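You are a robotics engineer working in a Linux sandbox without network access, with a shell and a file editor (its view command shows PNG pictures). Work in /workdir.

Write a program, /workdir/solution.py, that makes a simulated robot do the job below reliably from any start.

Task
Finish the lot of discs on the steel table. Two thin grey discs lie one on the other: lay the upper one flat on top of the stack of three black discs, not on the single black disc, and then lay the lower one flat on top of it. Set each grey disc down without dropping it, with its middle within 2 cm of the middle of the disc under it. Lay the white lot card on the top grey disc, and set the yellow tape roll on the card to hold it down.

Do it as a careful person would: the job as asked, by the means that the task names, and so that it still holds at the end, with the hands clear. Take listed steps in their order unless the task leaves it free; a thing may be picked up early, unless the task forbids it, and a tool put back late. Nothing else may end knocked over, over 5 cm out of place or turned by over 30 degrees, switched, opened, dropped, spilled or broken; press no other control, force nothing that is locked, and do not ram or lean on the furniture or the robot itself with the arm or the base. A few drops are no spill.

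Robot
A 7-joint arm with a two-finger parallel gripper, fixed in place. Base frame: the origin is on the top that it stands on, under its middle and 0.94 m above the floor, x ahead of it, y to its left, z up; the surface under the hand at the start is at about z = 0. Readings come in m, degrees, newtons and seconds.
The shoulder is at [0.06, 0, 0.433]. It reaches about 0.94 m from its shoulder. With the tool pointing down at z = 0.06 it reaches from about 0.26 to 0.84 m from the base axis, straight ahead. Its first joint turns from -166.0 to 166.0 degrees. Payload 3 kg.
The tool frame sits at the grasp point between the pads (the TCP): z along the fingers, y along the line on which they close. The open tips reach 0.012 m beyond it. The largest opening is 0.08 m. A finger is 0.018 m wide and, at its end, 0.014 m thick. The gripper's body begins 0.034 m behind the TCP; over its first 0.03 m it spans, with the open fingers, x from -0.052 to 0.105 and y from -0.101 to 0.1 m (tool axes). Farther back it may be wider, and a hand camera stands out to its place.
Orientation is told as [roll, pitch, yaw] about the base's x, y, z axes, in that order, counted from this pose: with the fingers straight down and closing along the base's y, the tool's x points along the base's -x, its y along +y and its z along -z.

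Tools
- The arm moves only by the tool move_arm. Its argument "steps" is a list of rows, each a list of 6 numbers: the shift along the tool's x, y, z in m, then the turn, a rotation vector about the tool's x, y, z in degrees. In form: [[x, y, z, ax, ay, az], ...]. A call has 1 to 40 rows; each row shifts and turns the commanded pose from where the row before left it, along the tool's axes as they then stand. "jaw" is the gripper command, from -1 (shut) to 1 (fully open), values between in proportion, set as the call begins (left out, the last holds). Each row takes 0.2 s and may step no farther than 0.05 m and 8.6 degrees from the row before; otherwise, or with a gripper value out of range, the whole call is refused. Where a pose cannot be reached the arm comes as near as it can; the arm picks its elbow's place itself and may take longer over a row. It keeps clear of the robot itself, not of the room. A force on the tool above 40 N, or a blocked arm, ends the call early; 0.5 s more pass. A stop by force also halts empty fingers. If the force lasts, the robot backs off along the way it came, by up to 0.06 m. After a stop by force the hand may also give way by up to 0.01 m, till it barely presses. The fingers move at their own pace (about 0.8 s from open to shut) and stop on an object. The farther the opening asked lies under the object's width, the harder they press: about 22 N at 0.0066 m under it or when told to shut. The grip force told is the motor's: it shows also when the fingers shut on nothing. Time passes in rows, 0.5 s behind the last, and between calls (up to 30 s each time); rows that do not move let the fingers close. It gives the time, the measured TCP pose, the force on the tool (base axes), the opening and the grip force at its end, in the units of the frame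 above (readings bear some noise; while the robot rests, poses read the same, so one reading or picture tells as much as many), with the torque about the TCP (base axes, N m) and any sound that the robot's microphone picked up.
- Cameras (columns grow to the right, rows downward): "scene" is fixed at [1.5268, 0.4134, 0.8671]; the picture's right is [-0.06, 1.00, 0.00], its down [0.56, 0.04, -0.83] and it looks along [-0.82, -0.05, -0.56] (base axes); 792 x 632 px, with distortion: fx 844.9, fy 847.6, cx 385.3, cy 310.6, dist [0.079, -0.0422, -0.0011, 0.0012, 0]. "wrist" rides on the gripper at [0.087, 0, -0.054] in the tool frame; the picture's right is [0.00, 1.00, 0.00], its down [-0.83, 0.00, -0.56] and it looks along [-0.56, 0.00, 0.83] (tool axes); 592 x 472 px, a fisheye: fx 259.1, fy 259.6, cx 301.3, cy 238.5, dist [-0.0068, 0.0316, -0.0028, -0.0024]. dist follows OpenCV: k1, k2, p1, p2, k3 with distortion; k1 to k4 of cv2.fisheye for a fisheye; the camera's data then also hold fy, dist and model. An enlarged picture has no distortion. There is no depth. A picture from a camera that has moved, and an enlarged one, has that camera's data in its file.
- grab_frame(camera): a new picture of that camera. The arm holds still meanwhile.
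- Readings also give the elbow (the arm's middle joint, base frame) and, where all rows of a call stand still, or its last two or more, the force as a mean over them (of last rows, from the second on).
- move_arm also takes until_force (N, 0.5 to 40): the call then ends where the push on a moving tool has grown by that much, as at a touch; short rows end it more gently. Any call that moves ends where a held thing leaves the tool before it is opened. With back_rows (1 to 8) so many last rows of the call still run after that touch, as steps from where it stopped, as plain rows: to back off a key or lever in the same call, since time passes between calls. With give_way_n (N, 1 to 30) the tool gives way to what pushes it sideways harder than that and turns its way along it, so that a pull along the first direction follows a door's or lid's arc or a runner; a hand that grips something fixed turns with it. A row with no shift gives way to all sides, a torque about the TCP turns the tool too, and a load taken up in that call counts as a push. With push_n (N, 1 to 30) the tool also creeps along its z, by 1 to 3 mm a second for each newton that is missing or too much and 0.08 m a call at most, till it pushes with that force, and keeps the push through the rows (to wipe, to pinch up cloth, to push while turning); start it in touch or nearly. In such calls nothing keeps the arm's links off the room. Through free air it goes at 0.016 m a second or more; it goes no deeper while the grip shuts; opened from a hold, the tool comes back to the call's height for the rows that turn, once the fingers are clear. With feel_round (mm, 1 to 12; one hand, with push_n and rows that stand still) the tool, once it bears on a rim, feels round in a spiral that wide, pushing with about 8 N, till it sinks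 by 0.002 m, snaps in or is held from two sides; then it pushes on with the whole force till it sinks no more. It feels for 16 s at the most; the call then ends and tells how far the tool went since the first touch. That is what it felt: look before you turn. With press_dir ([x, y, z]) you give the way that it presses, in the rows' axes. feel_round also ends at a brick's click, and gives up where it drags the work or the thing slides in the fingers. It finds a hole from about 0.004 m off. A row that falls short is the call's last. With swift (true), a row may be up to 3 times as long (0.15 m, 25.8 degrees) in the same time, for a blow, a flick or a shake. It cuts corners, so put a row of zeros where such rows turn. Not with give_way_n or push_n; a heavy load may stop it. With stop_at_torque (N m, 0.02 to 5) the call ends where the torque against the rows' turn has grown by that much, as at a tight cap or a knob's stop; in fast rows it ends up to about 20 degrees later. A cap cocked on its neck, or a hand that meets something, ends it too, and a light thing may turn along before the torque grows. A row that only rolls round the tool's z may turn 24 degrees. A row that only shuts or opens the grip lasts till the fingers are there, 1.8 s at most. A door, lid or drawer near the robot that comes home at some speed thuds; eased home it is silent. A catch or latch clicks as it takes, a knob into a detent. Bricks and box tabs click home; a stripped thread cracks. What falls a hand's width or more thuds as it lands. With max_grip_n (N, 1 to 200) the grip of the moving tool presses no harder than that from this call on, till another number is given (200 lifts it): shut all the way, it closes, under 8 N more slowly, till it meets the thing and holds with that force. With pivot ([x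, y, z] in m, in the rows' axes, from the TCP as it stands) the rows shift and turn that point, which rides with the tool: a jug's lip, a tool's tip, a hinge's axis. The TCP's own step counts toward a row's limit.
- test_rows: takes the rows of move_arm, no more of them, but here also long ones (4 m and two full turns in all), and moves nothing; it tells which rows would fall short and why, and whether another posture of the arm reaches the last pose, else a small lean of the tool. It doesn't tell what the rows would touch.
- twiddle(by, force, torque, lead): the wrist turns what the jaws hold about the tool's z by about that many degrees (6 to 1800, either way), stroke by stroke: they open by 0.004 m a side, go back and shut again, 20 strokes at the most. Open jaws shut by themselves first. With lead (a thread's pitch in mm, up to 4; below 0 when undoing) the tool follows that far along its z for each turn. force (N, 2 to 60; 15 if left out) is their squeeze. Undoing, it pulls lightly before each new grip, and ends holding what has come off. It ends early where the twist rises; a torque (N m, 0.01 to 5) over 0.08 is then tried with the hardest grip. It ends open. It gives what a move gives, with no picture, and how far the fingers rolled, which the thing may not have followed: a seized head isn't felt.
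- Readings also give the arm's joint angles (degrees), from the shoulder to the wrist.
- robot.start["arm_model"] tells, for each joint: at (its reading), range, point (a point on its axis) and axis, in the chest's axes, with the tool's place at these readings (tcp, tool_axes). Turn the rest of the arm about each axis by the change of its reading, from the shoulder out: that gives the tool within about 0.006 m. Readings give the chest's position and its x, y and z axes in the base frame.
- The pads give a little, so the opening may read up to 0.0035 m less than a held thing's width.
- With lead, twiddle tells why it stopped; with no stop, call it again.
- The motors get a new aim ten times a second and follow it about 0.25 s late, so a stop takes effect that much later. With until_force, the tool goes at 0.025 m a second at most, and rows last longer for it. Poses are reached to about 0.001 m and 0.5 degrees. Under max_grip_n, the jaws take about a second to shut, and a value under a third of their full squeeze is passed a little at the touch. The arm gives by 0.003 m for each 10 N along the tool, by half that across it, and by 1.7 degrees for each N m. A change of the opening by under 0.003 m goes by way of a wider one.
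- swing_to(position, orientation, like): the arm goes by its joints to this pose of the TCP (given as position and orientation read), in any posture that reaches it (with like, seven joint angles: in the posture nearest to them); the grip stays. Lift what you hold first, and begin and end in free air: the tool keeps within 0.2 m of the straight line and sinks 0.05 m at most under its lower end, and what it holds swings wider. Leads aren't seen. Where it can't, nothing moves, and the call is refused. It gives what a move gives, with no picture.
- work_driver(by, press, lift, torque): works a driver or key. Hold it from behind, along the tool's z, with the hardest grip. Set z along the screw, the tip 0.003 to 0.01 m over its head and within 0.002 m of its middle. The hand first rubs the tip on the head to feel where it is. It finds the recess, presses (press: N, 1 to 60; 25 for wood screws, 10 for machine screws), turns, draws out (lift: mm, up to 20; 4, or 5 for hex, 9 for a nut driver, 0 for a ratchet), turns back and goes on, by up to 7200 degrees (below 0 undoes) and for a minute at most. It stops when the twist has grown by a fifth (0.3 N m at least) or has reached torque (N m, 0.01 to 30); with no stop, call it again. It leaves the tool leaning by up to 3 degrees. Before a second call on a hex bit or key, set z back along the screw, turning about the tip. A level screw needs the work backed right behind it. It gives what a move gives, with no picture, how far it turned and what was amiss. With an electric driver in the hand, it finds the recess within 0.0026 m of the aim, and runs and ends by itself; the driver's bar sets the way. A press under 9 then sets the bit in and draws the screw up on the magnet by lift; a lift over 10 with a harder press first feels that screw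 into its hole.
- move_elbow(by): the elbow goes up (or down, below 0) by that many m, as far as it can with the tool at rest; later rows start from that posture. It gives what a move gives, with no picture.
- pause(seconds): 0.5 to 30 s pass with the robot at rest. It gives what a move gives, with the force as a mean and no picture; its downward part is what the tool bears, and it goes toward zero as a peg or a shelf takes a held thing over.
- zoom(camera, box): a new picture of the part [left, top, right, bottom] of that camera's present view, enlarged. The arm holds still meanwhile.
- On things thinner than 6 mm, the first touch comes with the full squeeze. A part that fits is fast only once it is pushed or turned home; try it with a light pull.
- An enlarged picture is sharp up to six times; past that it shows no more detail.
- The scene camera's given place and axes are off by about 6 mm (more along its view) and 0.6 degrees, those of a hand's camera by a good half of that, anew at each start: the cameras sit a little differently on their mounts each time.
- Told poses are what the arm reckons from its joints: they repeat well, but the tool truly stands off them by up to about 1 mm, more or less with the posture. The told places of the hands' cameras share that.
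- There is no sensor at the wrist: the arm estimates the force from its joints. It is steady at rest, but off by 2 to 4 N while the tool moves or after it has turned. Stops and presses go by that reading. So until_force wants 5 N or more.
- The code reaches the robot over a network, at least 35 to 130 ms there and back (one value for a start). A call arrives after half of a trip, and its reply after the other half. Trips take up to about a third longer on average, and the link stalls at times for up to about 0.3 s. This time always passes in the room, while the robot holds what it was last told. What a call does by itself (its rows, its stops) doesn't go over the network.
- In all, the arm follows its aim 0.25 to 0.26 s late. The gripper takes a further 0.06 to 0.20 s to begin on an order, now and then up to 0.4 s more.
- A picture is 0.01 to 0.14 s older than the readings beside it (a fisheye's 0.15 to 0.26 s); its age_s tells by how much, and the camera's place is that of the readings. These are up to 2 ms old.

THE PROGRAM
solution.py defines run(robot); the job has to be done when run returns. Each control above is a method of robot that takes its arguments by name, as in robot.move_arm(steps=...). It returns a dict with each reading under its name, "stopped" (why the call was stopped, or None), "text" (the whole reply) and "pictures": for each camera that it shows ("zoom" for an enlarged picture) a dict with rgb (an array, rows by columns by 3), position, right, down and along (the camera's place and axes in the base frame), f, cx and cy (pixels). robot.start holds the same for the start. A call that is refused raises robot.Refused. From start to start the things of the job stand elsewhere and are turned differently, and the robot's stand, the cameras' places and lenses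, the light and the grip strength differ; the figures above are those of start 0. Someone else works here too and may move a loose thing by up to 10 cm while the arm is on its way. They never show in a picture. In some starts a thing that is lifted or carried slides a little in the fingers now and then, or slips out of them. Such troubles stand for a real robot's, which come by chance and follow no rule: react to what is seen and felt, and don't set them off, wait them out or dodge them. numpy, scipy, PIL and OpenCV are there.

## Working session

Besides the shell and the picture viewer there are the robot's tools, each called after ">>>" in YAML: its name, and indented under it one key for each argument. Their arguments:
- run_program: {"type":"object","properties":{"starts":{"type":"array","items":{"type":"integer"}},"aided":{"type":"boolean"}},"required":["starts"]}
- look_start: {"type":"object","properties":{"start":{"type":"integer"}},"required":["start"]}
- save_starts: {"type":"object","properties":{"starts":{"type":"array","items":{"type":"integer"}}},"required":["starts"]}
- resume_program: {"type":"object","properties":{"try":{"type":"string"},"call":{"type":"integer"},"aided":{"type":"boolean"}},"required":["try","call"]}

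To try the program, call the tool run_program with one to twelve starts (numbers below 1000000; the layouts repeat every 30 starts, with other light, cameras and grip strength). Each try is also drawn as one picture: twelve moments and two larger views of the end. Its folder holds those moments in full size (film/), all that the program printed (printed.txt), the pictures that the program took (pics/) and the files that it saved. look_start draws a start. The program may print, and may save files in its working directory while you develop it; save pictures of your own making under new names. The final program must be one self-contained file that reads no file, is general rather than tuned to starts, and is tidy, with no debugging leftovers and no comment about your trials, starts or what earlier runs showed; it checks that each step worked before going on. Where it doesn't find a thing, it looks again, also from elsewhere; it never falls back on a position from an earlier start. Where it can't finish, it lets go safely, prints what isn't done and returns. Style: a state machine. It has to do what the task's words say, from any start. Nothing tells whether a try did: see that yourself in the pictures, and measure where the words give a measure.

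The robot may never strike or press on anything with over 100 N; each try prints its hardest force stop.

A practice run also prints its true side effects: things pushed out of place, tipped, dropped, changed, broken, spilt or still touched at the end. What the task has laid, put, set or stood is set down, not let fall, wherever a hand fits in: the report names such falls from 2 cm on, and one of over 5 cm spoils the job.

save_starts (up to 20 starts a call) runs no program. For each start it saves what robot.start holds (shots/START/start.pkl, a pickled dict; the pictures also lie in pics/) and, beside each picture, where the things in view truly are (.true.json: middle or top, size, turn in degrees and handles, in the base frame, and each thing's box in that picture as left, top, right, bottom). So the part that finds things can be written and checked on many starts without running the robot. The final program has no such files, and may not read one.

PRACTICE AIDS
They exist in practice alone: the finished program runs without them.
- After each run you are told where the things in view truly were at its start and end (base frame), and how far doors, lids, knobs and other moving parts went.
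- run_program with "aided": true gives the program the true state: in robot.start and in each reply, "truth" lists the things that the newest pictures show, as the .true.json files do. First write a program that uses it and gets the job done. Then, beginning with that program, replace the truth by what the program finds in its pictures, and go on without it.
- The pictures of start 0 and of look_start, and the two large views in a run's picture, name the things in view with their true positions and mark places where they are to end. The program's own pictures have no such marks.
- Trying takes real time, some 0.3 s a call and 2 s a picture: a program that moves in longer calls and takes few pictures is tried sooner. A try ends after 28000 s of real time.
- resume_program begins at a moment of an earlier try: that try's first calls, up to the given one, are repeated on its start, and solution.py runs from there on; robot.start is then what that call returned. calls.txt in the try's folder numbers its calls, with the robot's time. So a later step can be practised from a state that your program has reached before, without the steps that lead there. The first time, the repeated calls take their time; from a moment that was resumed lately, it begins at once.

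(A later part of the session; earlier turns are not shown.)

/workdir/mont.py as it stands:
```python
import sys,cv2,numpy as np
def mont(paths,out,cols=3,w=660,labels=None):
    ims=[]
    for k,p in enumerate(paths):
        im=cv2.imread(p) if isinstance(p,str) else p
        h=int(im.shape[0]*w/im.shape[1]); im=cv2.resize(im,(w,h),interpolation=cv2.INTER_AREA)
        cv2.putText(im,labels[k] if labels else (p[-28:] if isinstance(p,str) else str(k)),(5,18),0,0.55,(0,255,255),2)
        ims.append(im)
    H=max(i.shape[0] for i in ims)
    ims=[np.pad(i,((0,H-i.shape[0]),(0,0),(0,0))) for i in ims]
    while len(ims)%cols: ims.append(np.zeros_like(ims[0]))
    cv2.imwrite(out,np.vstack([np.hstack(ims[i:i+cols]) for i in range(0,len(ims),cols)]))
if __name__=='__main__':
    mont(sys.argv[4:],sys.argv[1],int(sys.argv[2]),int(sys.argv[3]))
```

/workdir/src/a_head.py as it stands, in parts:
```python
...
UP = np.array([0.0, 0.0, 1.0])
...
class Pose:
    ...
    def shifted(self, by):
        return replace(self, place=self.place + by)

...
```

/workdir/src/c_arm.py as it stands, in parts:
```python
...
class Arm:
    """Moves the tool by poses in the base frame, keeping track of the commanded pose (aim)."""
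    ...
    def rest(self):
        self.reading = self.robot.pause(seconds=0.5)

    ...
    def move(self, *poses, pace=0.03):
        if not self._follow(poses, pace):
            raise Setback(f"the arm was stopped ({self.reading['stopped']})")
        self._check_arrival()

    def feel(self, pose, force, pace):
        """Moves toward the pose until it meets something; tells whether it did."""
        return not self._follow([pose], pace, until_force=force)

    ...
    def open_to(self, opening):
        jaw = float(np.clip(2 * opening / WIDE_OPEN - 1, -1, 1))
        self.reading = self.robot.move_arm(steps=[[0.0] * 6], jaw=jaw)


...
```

```bash
cd /workdir; grep -v ' pic ' runs/008_start2/log.txt | cut -c1-200 | sed -n 22,135p; ls runs/008_start2/pics | grep png | head -30 | tr '\n' ' '
```

```text
TAKE the upper grey disc [255.7, 282.4, 25.1] y-134.1 t0.0
   26 swing_to n0 {} t 35.7 [0.3297, 0.2772, 0.1997] [-0.2, -0.1, 76.0] F [-5.3, 0.6, -3.8] op 0.0799 g 0.1 q3 3.1 q4 158.7  
   27 move_arm n1 {'jaw': 0.4} t 36.7 [0.3297, 0.2772, 0.1996] [-0.2, -0.1, 76.1] F [-5.3, 0.3, -3.5] op 0.0559 g 0.0 q3 3.1 q4 158.7  
   28 move_arm n9 {} t 39.1 [0.2899, 0.2744, 0.0737] [-0.2, -0.1, 76.1] F [-5.3, 0.1, -2.1] op 0.0559 g 0.0 q3 -0.9 q4 156.8  
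   31 move_arm n1 {} t 41.1 [0.2891, 0.2748, 0.0669] [-0.2, -0.1, 76.1] F [-5.0, 0.4, -3.1] op 0.0559 g 0.1 q3 -0.9 q4 156.2  
   32 move_arm n13 {'until_force': 6.0} t 44.3 [0.2897, 0.2753, 0.0301] [-0.2, -0.1, 76.1] F [0.5, -0.7, 0.6] op 0.0559 g 0.0 q3 -1.1 q4 152.4  
   33 move_arm n10 {'until_force': 6.0} t 46.2 [0.2894, 0.2751, 0.0256] [-0.2, -0.1, 76.1] F [-0.1, -0.6, 0.7] op 0.0559 g 0.1 q3 -1.0 q4 152.0 stopped in row 7: touch; the commanded pose now lies on 
   34 move_arm n1 {'jaw': -1.0} t 51.8 [0.2881, 0.2745, 0.0252] [0.0, 0.0, 76.0] F [-3.4, -0.9, 1.4] op 0.0462 g 33.8 q3 -0.8 q4 152.0  
  -> CARRY thing [255.5, 283.3, 25.8] y-133.8 t0.0 grip [289.5, 274.9, 24.8] y76.2 t0.0 cpu 0.1
CARRY the upper grey disc [255.5, 283.3, 25.8] y-133.8 t0.0
   35 move_arm n18 {} t 56.0 [0.3211, 0.2927, 0.0963] [-1.1, 0.0, 76.2] F [-0.4, -0.4, -19.1] op 0.0462 g 33.8 q3 -2.1 q4 153.2  
   36 move_arm n29 {} t 62.5 [0.74, 0.2674, 0.0934] [-1.1, 0.3, 54.0] F [0.8, 0.6, -19.6] op 0.0462 g 33.4 q3 -1.8 q4 75.7  
  -> SET_DOWN thing [255.5, 283.3, 25.8] y-133.8 t0.0 grip [289.5, 274.9, 24.8] y76.2 t0.0 cpu 0.0
SET_DOWN the upper grey disc [255.5, 283.3, 25.8] y-133.8 t0.0
   37 move_arm n9 {'until_force': 19.0} t 64.9 [0.7405, 0.2672, 0.0727] [-0.3, 0.1, 54.0] F [-0.9, -0.2, -7.2] op 0.0462 g 34.3 q3 -1.2 q4 73.5  
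   38 move_arm n22 {'until_force': 19.0} t 67.9 [0.7412, 0.2674, 0.0726] [-0.1, 0.0, 54.0] F [-3.3, -2.1, -1.9] op 0.0462 g 34.3 q3 -0.9 q4 73.1 stopped in row 12: touch; the commanded pose now lies o
   39 move_arm n1 {'jaw': 0.4} t 69.8 [0.7413, 0.2676, 0.0728] [-0.1, 0.0, 54.0] F [-0.3, -1.1, -0.2] op 0.0562 g 0.1 q3 -0.9 q4 73.1  
   40 move_arm n5 {} t 71.4 [0.7402, 0.2674, 0.0977] [-0.1, 0.0, 54.0] F [0.9, 0.2, -2.1] op 0.0562 g 0.0 q3 -0.9 q4 75.6  
  -> CHECK thing [711.7, 287.4, 73.0] y-156.2 t0.0 grip None cpu 0.0
CHECK the upper grey disc [711.7, 287.4, 73.0] y-156.2 t0.0
   41 move_arm n2 {} t 72.3 [0.7404, 0.2675, 0.1572] [-0.1, 0.0, 54.0] F [0.4, -0.3, -2.9] op 0.0562 g 0.0 q3 -0.7 q4 79.0  
  -> FIND thing [714.7, 287.4, 72.0] y-155.9 t0.0 grip None cpu 0.1
FIND the lower grey disc [239.5, 287.3, 43.8] y104.1 t0.0
   44 move_arm n2 {} t 74.6 [0.741, 0.2671, 0.1997] [-0.1, 0.0, 54.0] F [-0.4, 1.0, -2.9] op 0.0562 g 0.1 q3 -0.6 q4 80.0  
   45 swing_to n0 {} t 77.7 [0.3193, 0.287, 0.2005] [0.0, 0.1, 179.7] F [-2.3, 0.3, -3.4] op 0.0562 g 0.1 q3 6.6 q4 158.6  
  -> PLAN thing [291.4, 233.6, 11.3] y-74.1 t0.0 grip None cpu 0.2
PLAN the lower grey disc [291.4, 233.6, 11.3] y-74.1 t0.0
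  -> TAKE thing [291.4, 233.6, 11.3] y-74.1 t0.0 grip [315.8, 258.7, 10.3] y135.9 t0.0 cpu 0.0
TAKE the lower grey disc [291.4, 233.6, 11.3] y-74.1 t0.0
   48 swing_to n0 {} t 80.8 [0.3553, 0.2659, 0.1999] [0.1, 0.0, 135.9] F [-3.0, -0.9, -3.2] op 0.0562 g 0.1 q3 2.3 q4 156.6  
   49 move_arm n1 {'jaw': 0.4} t 81.5 [0.3552, 0.2659, 0.2] [0.1, 0.0, 136.0] F [-2.9, -0.6, -3.4] op 0.0562 g 0.1 q3 2.3 q4 156.6  
   50 move_arm n9 {} t 83.9 [0.3156, 0.2586, 0.0592] [0.1, 0.0, 136.1] F [-1.8, -0.5, -3.5] op 0.0562 g 0.1 q3 -1.5 q4 154.4  
   53 move_arm n1 {} t 86.0 [0.3158, 0.2587, 0.0523] [0.1, 0.0, 136.0] F [-1.6, -0.1, -1.6] op 0.0562 g 0.0 q3 -1.6 q4 153.7  
   54 move_arm n13 {'until_force': 6.0} t 89.2 [0.3158, 0.2587, 0.0163] [0.1, 0.0, 136.0] F [-1.0, -0.3, -0.2] op 0.0562 g 0.1 q3 -2.1 q4 149.9  
   55 move_arm n10 {'until_force': 6.0} t 91.5 [0.316, 0.259, 0.0123] [0.0, 0.0, 136.0] F [-1.0, -0.5, -2.0] op 0.0562 g 0.0 q3 -2.2 q4 149.5 stopped in row 8: touch; the commanded pose now lies on th
   56 move_arm n1 {'jaw': -1.0} t 97.1 [0.3148, 0.2582, 0.0125] [0.1, 0.0, 135.9] F [-2.3, -0.3, -2.0] op 0.0462 g 33.9 q3 -2.1 q4 149.7  
  -> CARRY thing [291.3, 233.6, 12.1] y-74.0 t0.0 grip [315.6, 258.8, 11.1] y136.0 t0.0 cpu 0.1
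CARRY the lower grey disc [291.3, 233.6, 12.1] y-74.0 t0.0
   57 move_arm n19 {} t 101.5 [0.333, 0.2603, 0.1099] [-0.9, 0.0, 136.0] F [-0.1, 0.2, -21.3] op 0.0462 g 34.0 q3 0.5 q4 156.8  
   58 move_arm n28 {} t 107.7 [0.7469, 0.3009, 0.109] [-1.0, -0.2, 113.5] F [-0.3, -0.9, -19.5] op 0.0462 g 33.2 q3 0.8 q4 70.2  
  -> SET_DOWN thing [291.3, 233.6, 12.1] y-74.0 t0.0 grip [315.6, 258.8, 11.1] y136.0 t0.0 cpu 0.0
SET_DOWN the lower grey disc [291.3, 233.6, 12.1] y-74.0 t0.0
   59 move_arm n9 {'until_force': 19.0} t 110.1 [0.7461, 0.3012, 0.0856] [-0.2, 0.0, 113.6] F [-2.4, -1.8, -15.0] op 0.0462 g 34.2 q3 0.8 q4 67.2  
   60 move_arm n22 {'until_force': 19.0} t 113.9 [0.7476, 0.3016, 0.0857] [0.0, -0.1, 113.5] F [0.0, 1.1, -1.0] op 0.0462 g 33.2 q3 1.0 q4 66.2 stopped in row 16: touch; the commanded pose now lies on
   61 move_arm n1 {'jaw': 0.4} t 115.3 [0.7477, 0.3017, 0.0859] [0.0, -0.1, 113.5] F [1.7, 1.6, -0.9] op 0.0562 g 0.2 q3 1.0 q4 66.2  
   62 move_arm n5 {} t 116.9 [0.7464, 0.3019, 0.1106] [0.0, -0.1, 113.4] F [1.2, 1.8, -2.2] op 0.0562 g 0.0 q3 1.2 q4 68.8  
  -> CHECK thing [714.7, 287.4, 86.0] y-96.3 t0.0 grip None cpu 0.0
CHECK the lower grey disc [714.7, 287.4, 86.0] y-96.3 t0.0
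   63 move_arm n2 {} t 117.9 [0.746, 0.301, 0.1693] [0.1, -0.1, 113.5] F [1.9, 1.6, -0.6] op 0.0562 g 0.1 q3 1.7 q4 72.3  
  -> FIND thing [717.6, 288.3, 85.2] y-96.2 t0.0 grip None cpu 0.1
FIND the lot card [508.3, 511.3, 2.0] y78.5 t0.0
   66 move_arm n1 {} t 120.1 [0.746, 0.3012, 0.1996] [0.0, -0.1, 113.5] F [1.7, 1.6, 0.3] op 0.0562 g 0.0 q3 1.9 q4 73.0  
   67 swing_to n0 {} t 122.0 [0.4974, 0.4317, 0.1998] [-0.1, 0.1, 82.5] F [4.2, 1.3, 0.9] op 0.0562 g 0.1 q3 -18.2 q4 112.6  
  -> PLAN thing [527.5, 517.5, 2.0] y80.6 t0.0 grip None cpu 0.1
PLAN the lot card [527.5, 517.5, 2.0] y80.6 t0.0
  -> TAKE thing [527.5, 517.5, 2.0] y80.6 t0.0 grip [527.5, 517.5, 12.0] y80.6 t0.0 cpu 0.0
TAKE the lot card [527.5, 517.5, 2.0] y80.6 t0.0
   70 swing_to n0 {} t 124.4 [0.5195, 0.4788, 0.1999] [0.0, 0.2, 80.7] F [2.6, 1.0, 2.4] op 0.0562 g 0.1 q3 -22.9 q4 99.9  
   71 move_arm n1 {'jaw': 1.0} t 125.6 [0.5192, 0.4786, 0.1997] [0.0, 0.1, 80.8] F [2.8, 1.1, 2.1] op 0.0799 g 0.0 q3 -22.9 q4 100.0  
   72 move_arm n9 {} t 128.1 [0.5284, 0.5179, 0.0627] [0.0, 0.1, 80.8] F [1.7, 1.8, 2.4] op 0.0799 g 0.0 q3 -17.1 q4 83.3  
   75 move_arm n1 {} t 130.1 [0.5281, 0.5168, 0.0542] [0.0, 0.1, 80.8] F [2.5, 0.9, 1.9] op 0.0799 g 0.0 q3 -16.7 q4 82.8  
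   76 move_arm n13 {'until_force': 6.0} t 133.3 [0.5287, 0.5166, 0.0171] [0.0, 0.2, 80.8] F [0.4, 1.5, 0.5] op 0.0799 g 0.0 q3 -15.4 q4 78.9  
   77 move_arm n10 {'until_force': 6.0} t 135.7 [0.5287, 0.5169, 0.0125] [0.0, 0.1, 80.8] F [-0.8, -0.8, 0.5] op 0.0799 g 0.1 q3 -15.2 q4 78.2 stopped in row 9: touch; the commanded pose now lies on t
   78 move_arm n1 {'jaw': -1.0} t 137.2 [0.5287, 0.5169, 0.0125] [0.0, 0.1, 80.8] F [-0.4, -0.6, 0.1] op 0.0747 g 33.6 q3 -15.2 q4 78.2  
  -> CARRY thing [528.6, 516.8, 2.0] y80.6 t0.0 grip [528.6, 516.8, 12.0] y80.6 t0.0 cpu 0.0
CARRY the lot card [528.6, 516.8, 2.0] y80.6 t0.0
   79 move_arm n15 {} t 140.8 [0.5289, 0.5167, 0.1156] [-0.1, 0.0, 80.4] F [-0.2, -0.3, -1.5] op 0.0747 g 33.8 q3 -17.0 q4 87.5  
   80 move_arm n20 {} t 145.4 [0.7162, 0.2882, 0.1156] [-0.1, 0.0, 53.6] F [-0.4, 1.7, 0.6] op 0.0747 g 34.1 q3 -22.9 q4 80.9  
  -> SET_DOWN thing [528.6, 516.8, 2.0] y80.6 t0.0 grip [528.6, 516.8, 12.0] y80.6 t0.0 cpu 0.0
SET_DOWN the lot card [528.6, 516.8, 2.0] y80.6 t0.0
   81 move_arm n5 {'until_force': 6.0} t 147.0 [0.7162, 0.2873, 0.1019] [-0.1, 0.0, 53.6] F [0.8, -0.1, 0.0] op 0.0747 g 34.2 q3 -22.3 q4 80.2  
   82 move_arm n10 {'until_force': 6.0} t 149.0 [0.7165, 0.2876, 0.0986] [-0.1, 0.0, 53.6] F [0.4, -0.2, -0.2] op 0.0747 g 33.6 q3 -22.1 q4 79.7 stopped in row 7: touch; the commanded pose now lies on
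   83 move_arm n1 {'jaw': 1.0} t 150.0 [0.7165, 0.2877, 0.0986] [0.0, 0.0, 53.6] F [0.1, 0.0, -0.8] op 0.0799 g 0.2 q3 -22.1 q4 79.7  
   84 move_arm n5 {} t 151.6 [0.7165, 0.2876, 0.1233] [-0.1, 0.0, 53.6] F [0.5, -0.9, -1.6] op 0.0799 g 0.2 q3 -22.7 q4 81.4  
  -> CHECK thing [717.6, 288.3, 88.0] y53.7 t0.0 grip None cpu 0.0
CHECK the lot card [717.6, 288.3, 88.0] y53.7 t0.0
   85 move_arm n2 {} t 152.8 [0.7166, 0.287, 0.1833] [0.0, 0.0, 53.6] F [-0.1, -0.8, -0.4] op 0.0799 g 0.0 q3 -24.1 q4 83.9  
  -> FIND thing [716.7, 287.5, 88.0] y53.4 t0.0 grip None cpu 0.0
FIND the tape roll [366.4, 500.5, 40.0] y0.0 t0.0
   88 move_arm n1 {} t 154.8 [0.7169, 0.2869, 0.1997] [-0.1, 0.0, 53.6] F [0.6, -1.7, -1.1] op 0.0799 g 0.0 q3 -24.4 q4 84.2  
   89 swing_to n0 {} t 156.8 [0.4028, 0.43, 0.2005] [-0.2, -0.1, 117.7] F [-2.2, -1.2, -3.3] op 0.0799 g 0.0 q3 11.2 q4 127.3  
  -> PLAN thing [364.9, 503.3, 40.0] y0.0 t0.0 grip None cpu 0.0
PLAN the tape roll [364.9, 503.3, 40.0] y0.0 t0.0
  -> TAKE thing [364.9, 503.3, 40.0] y0.0 t0.0 grip [364.9, 503.3, 24.0] y90.0 t0.0 cpu 0.2
TAKE the tape roll [364.9, 503.3, 40.0] y0.0 t0.0
   92 swing_to n0 {} t 159.8 [0.3833, 0.4677, 0.1997] [-0.1, 0.1, 89.9] F [-1.1, -3.0, -1.9] op 0.0799 g 0.0 q3 -12.5 q4 123.2  
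   93 move_arm n1 {'jaw': 1.0} t 160.6 [0.3835, 0.4675, 0.1998] [-0.1, 0.1, 90.1] F [-0.7, -2.9, -1.9] op 0.0799 g 0.1 q3 -12.4 q4 123.2  
   94 move_arm n9 {} t 163.0 [0.3646, 0.5036, 0.074] [-0.1, 0.1, 90.1] F [-0.5, -2.0, -0.4] op 0.0799 g 0.1 q3 -7.6 q4 113.6  
   97 move_arm n1 {} t 165.0 [0.3656, 0.5032, 0.0663] [-0.1, 0.1, 90.1] F [-1.5, -0.5, -2.9] op 0.0799 g 0.1 q3 -7.3 q4 113.0  
   98 move_arm n13 {'until_force': 6.0} t 168.2 [0.3666, 0.5036, 0.0298] [-0.1, 0.1, 90.0] F [-0.7, -0.7, 2.0] op 0.0799 g 0.1 q3 -6.0 q4 110.0  
   99 move_arm n5 {'until_force': 6.0} t 169.8 [0.3663, 0.5036, 0.0249] [-0.1, 0.1, 90.1] F [-0.7, 1.2, -0.2] op 0.0799 g 0.0 q3 -5.9 q4 109.5  
   100 move_arm n1 {'jaw': -1.0} t 171.4 [0.3663, 0.5036, 0.0248] [-0.1, 0.1, 90.0] F [-0.4, 1.2, 0.1] op 0.0662 g 34.3 q3 -5.9 q4 109.5  
  -> CARRY thing [366.2, 503.5, 40.0] y0.0 t0.0 grip [366.2, 503.5, 24.0] y90.0 t0.0 cpu 0.1
CARRY the tape roll [366.2, 503.5, 40.0] y0.0 t0.0
   101 move_arm n15 {} t 175.0 [0.3659, 0.5033, 0.1279] [-0.1, 0.1, 90.1] F [0.6, 1.2, -2.1] op 0.0662 g 33.7 q3 -9.2 q4 116.6  
   102 move_arm n28 {} t 181.2 [0.7163, 0.2871, 0.1275] [0.0, -0.3, 53.7] F [1.2, 1.0, -0.1] op 0.0662 g 33.4 q3 -17.3 q4 82.4  
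  -> SET_DOWN thing [366.2, 503.5, 40.0] y0.0 t0.0 grip [366.2, 503.5, 24.0] y90.0 t0.0 cpu 0.0
SET_DOWN the tape roll [366.2, 503.5, 40.0] y0.0 t0.0
   103 move_arm n4 {'until_force': 6.0} t 182.6 [0.7168, 0.2878, 0.1167] [-0.1, -0.3, 53.8] F [0.0, -1.3, 0.0] op 0.0662 g 34.2 q3 -16.9 q4 81.7  
   104 move_arm n10 {'until_force': 6.0} t 184.8 [0.7171, 0.2878, 0.1132] [-0.1, -0.1, 53.7] F [0.3, 0.5, -0.1] op 0.0662 g 33.7 q3 -16.9 q4 81.1 stopped in row 8: touch; the commanded pose now lies o
   105 move_arm n1 {'jaw': 1.0} t 185.8 [0.7171, 0.2878, 0.113] [-0.1, -0.1, 53.7] F [0.6, 0.4, -0.7] op 0.0799 g 0.0 q3 -16.8 q4 81.1  
   106 move_arm n5 {} t 187.4 [0.7169, 0.2877, 0.138] [-0.1, -0.1, 53.7] F [-0.4, 1.1, -3.0] op 0.0799 g 0.1 q3 -17.3 q4 82.6  
  -> CHECK thing [716.7, 287.5, 128.0] y-36.4 t0.0 grip None cpu 0.0
CHECK the tape roll [716.7, 287.5, 128.0] y-36.4 t0.0
   107 move_arm n2 {} t 188.4 [0.7165, 0.2885, 0.1978] [-0.1, -0.1, 53.7] F [0.9, 0.0, -0.7] op 0.0799 g 0.0 q3 -18.3 q4 84.6  
  !! Setback the card does not show under the roll
RECOVER the tape roll [717.1, 287.6, 128.0] y0.0 t0.0
  -> FIND thing [717.1, 287.6, 128.0] y0.0 t0.0 grip None cpu 0.0
FIND the tape roll [717.1, 287.6, 128.0] y0.0 t0.0
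   110 swing_to n0 {} t 191.8 [0.6371, 0.2878, 0.2003] [0.2, -0.1, 0.1] F [4.9, 0.6, 0.8] op 0.0799 g 0.1 q3 -17.9 q4 105.3  
  -> PLAN thing [721.2, 287.4, 126.0] y0.0 t0.0 grip None cpu 0.0
PLAN the tape roll [721.2, 287.4, 126.0] y0.0 t0.0
  -> TAKE thing [721.2, 287.4, 126.0] y0.0 t0.0 grip [721.2, 287.4, 110.0] y75.0 t0.0 cpu 0.2
TAKE the tape roll [721.2, 287.4, 126.0] y0.0 t0.0
000_scene.png 000_wrist.png 005_wrist.png 008_wrist.png 013_wrist.png 017_wrist.png 022_wrist.png 025_wrist.png 030_wrist.png 036_wrist.png 055_wrist.png 060_wrist.png 066_wrist.png 083_wrist.png 088_wrist.png 094_wrist.png 110_wrist.png 114_wrist.png 120_wrist.png 135_wrist.png 138_wrist.png 144_wrist.png 159_wrist.png 162_wrist.png 167_wrist.png 182_wrist.png 186_wrist.png 191_wrist.png 206_wrist.png 209_wrist.png 
```

```bash
cd /workdir; sed -n 36,50p runs/008_start0/calls.txt; sed -n 34,46p runs/008_start28/calls.txt; python3 mont.py v/m.png 3 592 runs/008_start2/pics/{060,066,083,114,120,135,144,159,162}_wrist.png
```

```text
36 51.8 s move_arm
37 53.4 s move_arm
38 56.6 s swing_to
39 57.6 s pause
40 57.7 s grab_frame
41 61.0 s swing_to
42 61.7 s move_arm
43 64.0 s move_arm
44 65.1 s pause
45 65.1 s grab_frame
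46 65.9 s move_arm
47 69.1 s move_arm
48 71.2 s move_arm
49 72.1 s move_arm
50 72.8 s move_arm
34 46.7 s move_arm
35 49.6 s move_arm
36 56.4 s move_arm
37 58.8 s move_arm
38 62.5 s move_arm
39 63.7 s move_arm
40 65.3 s move_arm
41 66.3 s move_arm
42 67.3 s pause
43 67.4 s grab_frame
44 68.5 s move_arm
45 70.0 s swing_to
46 71.0 s pause
```

View /workdir/v/m.png

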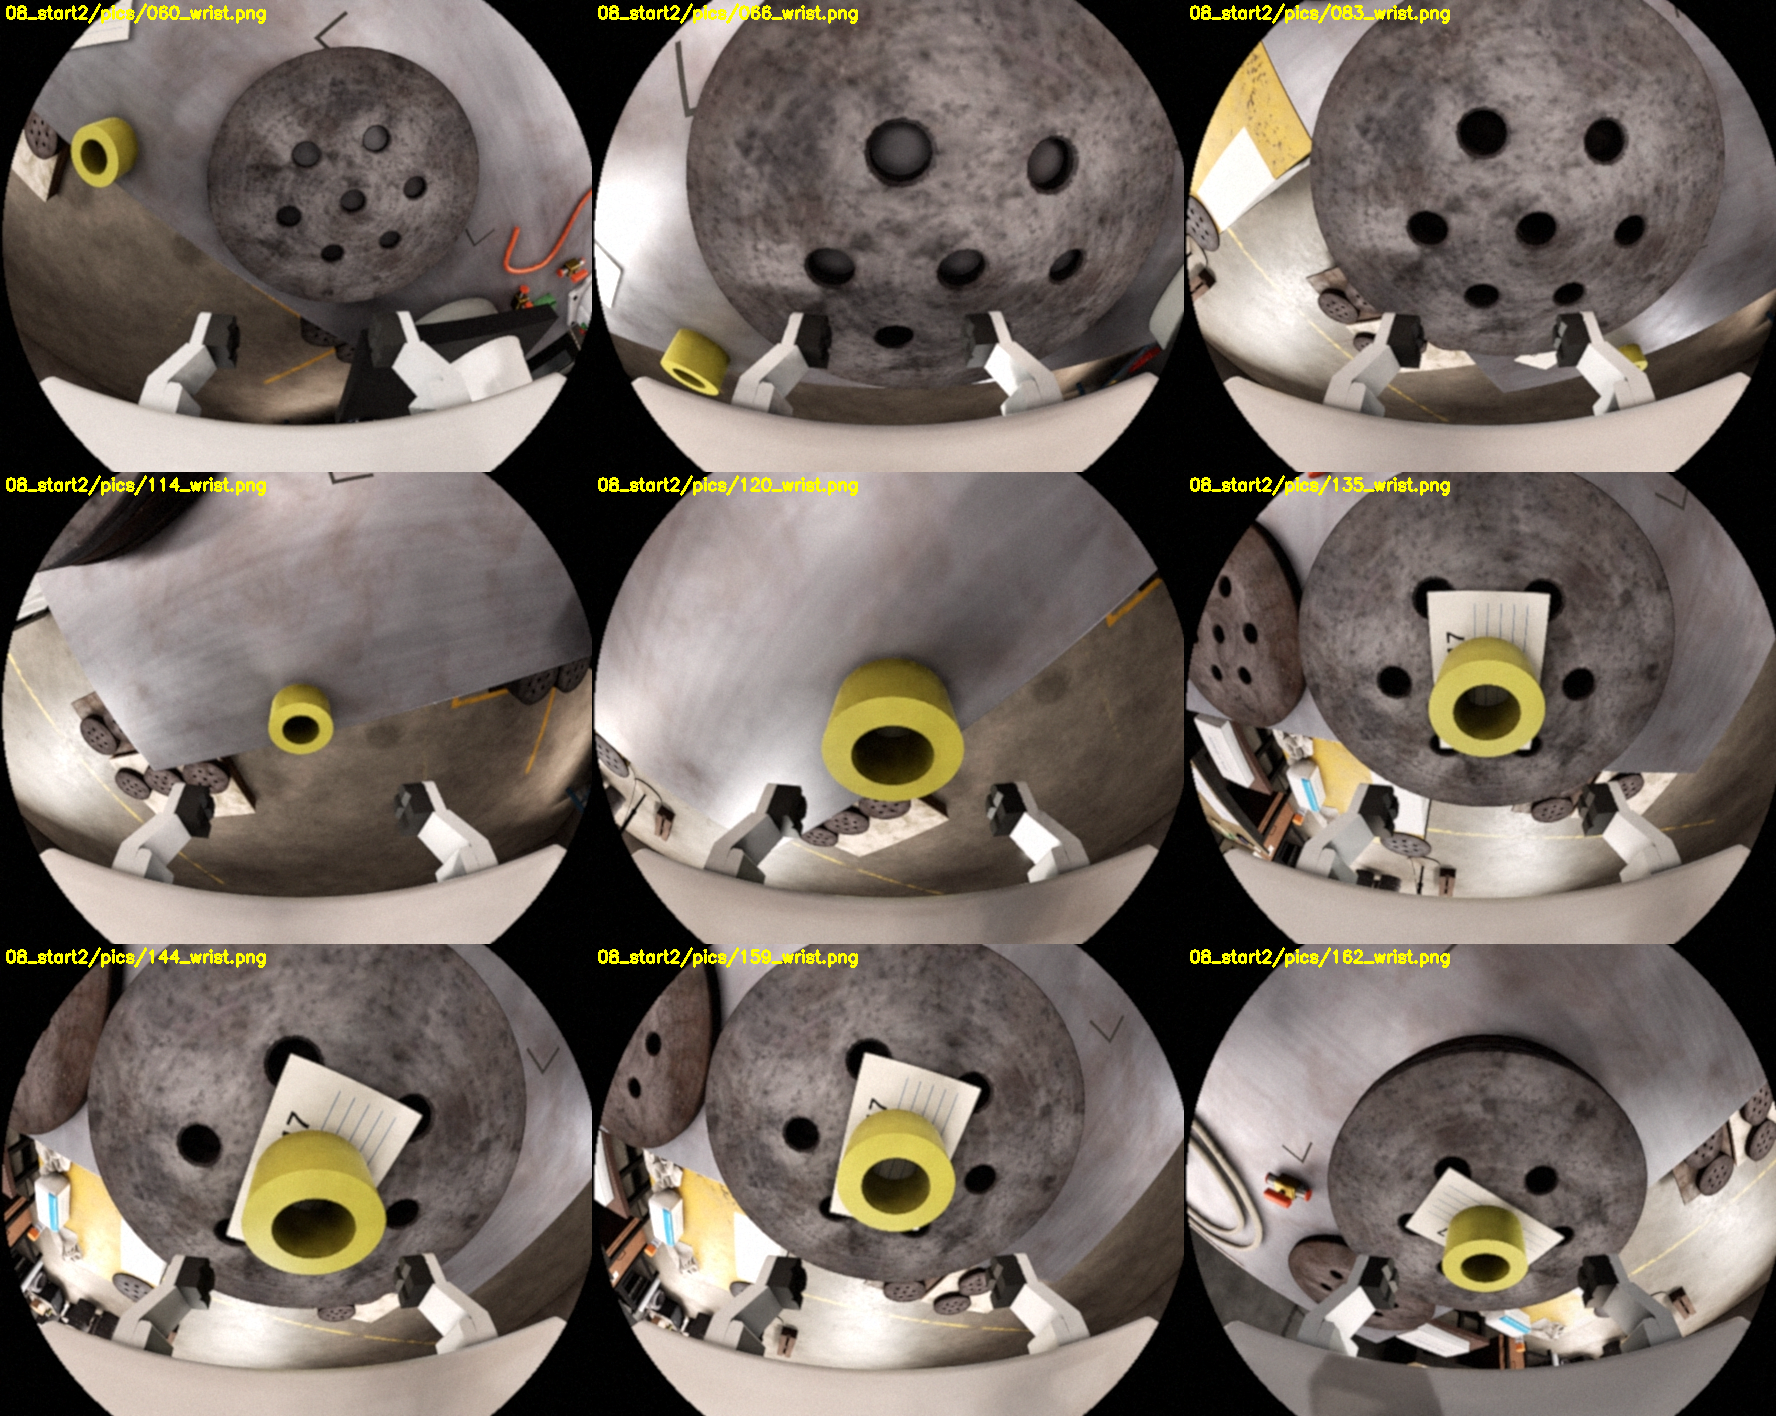

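```bash
cd /workdir; cat src/a_head.py src/b_vision.py src/c_arm.py > solution.py; cat >> solution.py <<'E'
def run(robot):
    a=Arm(robot); out=open('log.txt','w')
    def P(tag):
        l=a.reading; print(tag,l['t'],l['position'],l['orientation'],'F',l['contact_force'],'op',l['opening'],'g',l['grasp_force'],l['stopped'] or '',file=out,flush=True)
    z0=a.aim
    for d in (0.002,0.001,0.0005,0.0):
        a.move(z0.shifted(d*UP),pace=0.001); P(f'--- at {d}')
        a.open_to(0); P('shut'); print(a.reading['text'],file=out)
        if a.reading['stopped']: a.aim=a.tool
        if a.reading['grasp_force']>5:
            a.move(z0.shifted(0.03*UP),pace=0.007); P('up'); robot.grab_frame(camera='scene')
            a.feel(z0.shifted((d-0.004)*UP),19,0.002); P('down')
        a.open_to(0.056); P('open')
E
```

```text
(no output)
```

>>> resume_program:
  try: "008_start28"
  call: 33

```text
start 28: the program ran to its end; ended at 83 s after 18 calls; force stops 2, the hardest at 40 N; side effects: none; picture: runs/009_start28/film.png
truly, at the start (base frame, m): thin grey disc middle [0.29, 0.318, 0.02], turned -135.0 degrees; black disc middle [0.746, 0.322, 0.05], turned -125.0 degrees; thin grey disc middle [0.325, 0.269, 0.007], turned -135.0 degrees; index card middle [0.449, 0.562, 0.001], turned -143.0 degrees; tape roll middle [0.649, 0.554, 0.02], turned 130.0 degrees; marker quill middle [0.527, -0.039, 0.223], slid to -0.0 (shut 0.0, open 0.055); air valve middle [0.75, 0.042, 0.023], turned -115.0 degrees; marker head middle [0.437, -0.129, 0.304], turned to 0.0 degrees (shut -100.0, open 100.0); black disc middle [0.746, 0.319, 0.03], turned -125.0 degrees; black disc middle [0.744, 0.324, 0.01], turned -127.0 degrees; black disc middle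 [1.004, 0.071, 0.01], turned -105.0 degrees
truly, at the end (base frame, m): thin grey disc middle [0.29, 0.319, 0.02], turned -134.0 degrees; black disc middle [0.746, 0.322, 0.05], turned -125.0 degrees; thin grey disc middle [0.325, 0.269, 0.007], turned -135.0 degrees; index card middle [0.449, 0.562, 0.001], turned -143.0 degrees; tape roll middle [0.649, 0.554, 0.02], turned 130.0 degrees; black disc middle [0.744, 0.324, 0.01], turned -127.0 degrees; black disc middle [0.746, 0.319, 0.03], turned -125.0 degrees; marker quill middle [0.527, -0.039, 0.223], slid to -0.0 (shut 0.0, open 0.055)
truly, parts that move: marker quill slides from 0 (shut) to 55 (open) mm: -0 at the start, -0 to -0 on the way, -0 at the end; marker head turns from -100 (shut) to 100 (open) degrees: 0 at the start, 0 to 0 on the way, 0 at the end
```

```bash
cd /workdir; cat runs/009_start28/log.txt | cut -c1-500
```

```text
--- at 0.002 46.7 [0.3247, 0.3096, 0.0277] [0.1, 0.1, 75.7] F [0.2, -0.6, -0.2] op 0.056 g 0.0 
shut 52.3 [0.3235, 0.3094, 0.0275] [0.1, 0.1, 75.5] F [-0.3, -1.1, -0.2] op 0.0464 g 25.9 
t: 52.3
position: [0.3235, 0.3094, 0.0275]
orientation: [0.1, 0.1, 75.5]
contact_force: [-0.3, -1.1, -0.2]
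mean force: [-1.23, -0.7, 0.87]
torque: [0.12, -0.4, -0.32]
opening: 0.0464
grasp_force: 25.9
joint angles: [49.0, 39.6, -0.2, 144.6, -3.5, -4.1, -23.2]
elbow: [0.2341, 0.2001, 0.6241]
joints allow a turn about the tool's z of: [200.0, -240.0]
chest position: [0.0001, 0.0, 0.4332]
chest axes: [[1.0, 0.0, 0.0], [0.0, 1.0, 0.0], [0.0, 0.0, 1.0]]
up 53.7 [0.325, 0.3094, 0.0503] [-0.9, 0.1, 75.8] F [0.5, -1.4, -17.5] op 0.0464 g 25.9 
down 57.5 [0.3249, 0.3102, 0.0275] [0.0, -0.1, 75.7] F [-2.5, -4.0, 9.9] op 0.0464 g 26.1 
open 59.4 [0.3251, 0.3104, 0.0276] [0.1, 0.0, 75.7] F [-0.4, -0.5, -0.7] op 0.0564 g 0.0 
--- at 0.001 60.5 [0.3242, 0.3101, 0.0264] [0.1, 0.0, 75.7] F [0.0, 2.0, -0.5] op 0.0564 g 0.1 
shut 66.1 [0.3244, 0.31, 0.0265] [0.0, 0.0, 75.4] F [-0.4, 1.0, -1.6] op 0.0464 g 26.7 
t: 66.1
position: [0.3244, 0.31, 0.0265]
orientation: [0.0, 0.0, 75.4]
contact_force: [-0.4, 1.0, -1.6]
mean force: [-0.08, 1.41, -0.64]
torque: [-0.17, -0.67, -0.22]
opening: 0.0464
grasp_force: 26.7
joint angles: [49.1, 39.9, -0.4, 144.4, -3.6, -4.3, -22.9]
elbow: [0.234, 0.2009, 0.6229]
joints allow a turn about the tool's z of: [200.0, -240.0]
chest position: [0.0001, 0.0, 0.4332]
chest axes: [[1.0, 0.0, 0.0001], [0.0, 1.0, -0.0001], [-0.0001, 0.0001, 1.0]]
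up 67.7 [0.3248, 0.3094, 0.0498] [-1.0, 0.1, 75.6] F [0.9, -0.2, -19.1] op 0.0464 g 26.1 
down 71.7 [0.3253, 0.3099, 0.0264] [-0.2, -0.1, 75.5] F [-5.0, -1.5, 7.4] op 0.0464 g 25.9 
open 73.7 [0.3256, 0.3102, 0.0266] [-0.1, -0.2, 75.5] F [-3.9, 1.0, 0.9] op 0.0562 g 0.0 
--- at 0.0005 75.1 [0.3246, 0.3094, 0.0264] [-0.1, -0.1, 75.5] F [-2.8, 0.2, 1.3] op 0.0562 g 0.1 
shut 78.3 [0.3243, 0.309, 0.0266] [-0.1, 0.0, 75.4] F [1.8, 0.0, 0.6] op 0.0599 g 0.0 stopped in row 1: the force on the tool passed its limit at 40 N (the readings are from after the stop); the commanded pose is now the measured one
t: 78.3
position: [0.3243, 0.309, 0.0266]
orientation: [-0.1, 0.0, 75.4]
contact_force: [1.8, 0.0, 0.6]
mean force: [-2.51, -0.07, 1.5]
torque: [0.01, 0.15, 0.03]
opening: 0.0599
grasp_force: 0.0
joint angles: [49.3, 39.9, -0.6, 144.5, -3.9, -4.4, -22.7]
elbow: [0.2341, 0.201, 0.6229]
joints allow a turn about the tool's z of: [200.0, -240.0]
chest position: [0.0001, 0.0, 0.4332]
chest axes: [[1.0, 0.0, 0.0], [0.0, 1.0, 0.0], [0.0, 0.0, 1.0]]
stops so far: 1, the hardest at 40 N
stopped in row 1: the force on the tool passed its limit at 40 N (the readings are from after the stop); the commanded pose is now the measured one
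open 79.3 [0.3238, 0.3096, 0.0266] [-0.1, 0.0, 75.5] F [0.9, 0.7, -0.4] op 0.0562 g 0.2 
--- at 0.0 80.3 [0.3248, 0.3102, 0.0255] [-0.1, 0.0, 75.5] F [0.6, 1.2, -0.4] op 0.0562 g 0.1 
shut 82.1 [0.3239, 0.3092, 0.0257] [-0.2, 0.2, 75.6] F [-2.0, -0.1, 0.4] op 0.0602 g 0.1 stopped in row 1: the force on the tool passed its limit at 40 N (the readings are from after the stop); the commanded pose is now the measured one
t: 82.1
position: [0.3239, 0.3092, 0.0257]
orientation: [-0.2, 0.2, 75.6]
contact_force: [-2.0, -0.1, 0.4]
mean force: [0.27, -0.55, 0.93]
torque: [0.02, -0.18, -0.03]
opening: 0.0602
grasp_force: 0.1
joint angles: [49.8, 40.0, -0.9, 144.4, -3.9, -4.3, -22.6]
elbow: [0.2331, 0.2031, 0.6221]
joints allow a turn about the tool's z of: [200.0, -240.0]
chest position: [0.0001, 0.0, 0.4332]
chest axes: [[1.0, 0.0, 0.0], [0.0, 1.0, 0.0], [0.0, 0.0, 1.0]]
stops so far: 2, the hardest at 40 N
stopped in row 1: the force on the tool passed its limit at 40 N (the readings are from after the stop); the commanded pose is now the measured one
open 83.1 [0.3239, 0.3093, 0.0257] [-0.2, 0.1, 75.6] F [-2.0, 0.6, 0.4] op 0.0555 g 0.0 
```

```bash
cd /workdir; cat src/a_head.py src/b_vision.py src/c_arm.py > solution.py; cat >> solution.py <<'E'
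def run(robot):
    a=Arm(robot); out=open('log.txt','w')
    def P(tag):
        l=a.reading; print(tag,l['t'],l['position'],l['orientation'],'F',l['contact_force'],l.get('mean force'),'T',l['torque'],'op',l['opening'],'g',l['grasp_force'],(l['stopped'] or '')[:70],file=out,flush=True)
        if l['stopped']: a.aim=a.tool
    z0=a.aim.shifted(0.001*UP)
    def call(tag,rows=[[0]*6],**k):
        a.reading=robot.move_arm(steps=rows,**k); P(tag+str(k))
    J=lambda w:w/0.04-1
    for rep in range(2):
        a.move(z0,pace=0.001); P('--- tiny row')
        call('tiny',[[0,0,0.0002,0,0,0],[0,0,-0.0002,0,0,0]],jaw=-1)
        for k in range(6): a.rest(); P('  pause')
        call('open',jaw=J(0.056))
    for rep in range(3):
        a.move(z0,pace=0.001); P('--- soft')
        call('soft',jaw=-1,max_grip_n=6)
        call('hard',jaw=-1,max_grip_n=200)
        call('open',jaw=J(0.056))
    for rep in range(3):
        a.move(z0,pace=0.001); P('--- steps')
        call('s',jaw=J(0.052)); call('s',jaw=J(0.048)); call('s',jaw=J(0.0445)); call('s',jaw=J(0.038)); call('s',jaw=-1)
        call('open',jaw=J(0.056))
E
```

```text
(no output)
```

>>> resume_program:
  try: "008_start28"
  call: 33

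```text
start 28: the program ran to its end; ended at 144 s after 44 calls; force stops 0; side effects: none; picture: runs/010_start28/film.png
truly, at the start (base frame, m): thin grey disc middle [0.29, 0.318, 0.02], turned -135.0 degrees; black disc middle [0.746, 0.322, 0.05], turned -125.0 degrees; thin grey disc middle [0.325, 0.269, 0.007], turned -135.0 degrees; index card middle [0.449, 0.562, 0.001], turned -143.0 degrees; tape roll middle [0.649, 0.554, 0.02], turned 130.0 degrees; marker quill middle [0.527, -0.039, 0.223], slid to -0.0 (shut 0.0, open 0.055); air valve middle [0.75, 0.042, 0.023], turned -115.0 degrees; marker head middle [0.437, -0.129, 0.304], turned to 0.0 degrees (shut -100.0, open 100.0); black disc middle [0.746, 0.319, 0.03], turned -125.0 degrees; black disc middle [0.744, 0.324, 0.01], turned -127.0 degrees; black disc middle [1.004, 0.071, 0.01], turned -105.0 degrees
truly, at the end (base frame, m): thin grey disc middle [0.292, 0.318, 0.02], turned -135.0 degrees; black disc middle [0.746, 0.322, 0.05], turned -125.0 degrees; thin grey disc middle [0.325, 0.269, 0.007], turned -135.0 degrees; index card middle [0.449, 0.562, 0.001], turned -143.0 degrees; tape roll middle [0.649, 0.554, 0.02], turned 130.0 degrees; black disc middle [0.744, 0.324, 0.01], turned -127.0 degrees; black disc middle [0.746, 0.319, 0.03], turned -125.0 degrees; marker quill middle [0.527, -0.039, 0.223], slid to -0.0 (shut 0.0, open 0.055)
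truly, parts that move: marker quill slides from 0 (shut) to 55 (open) mm: -0 at the start, -0 to -0 on the way, -0 at the end; marker head turns from -100 (shut) to 100 (open) degrees: 0 at the start, 0 to 0 on the way, 0 at the end
```

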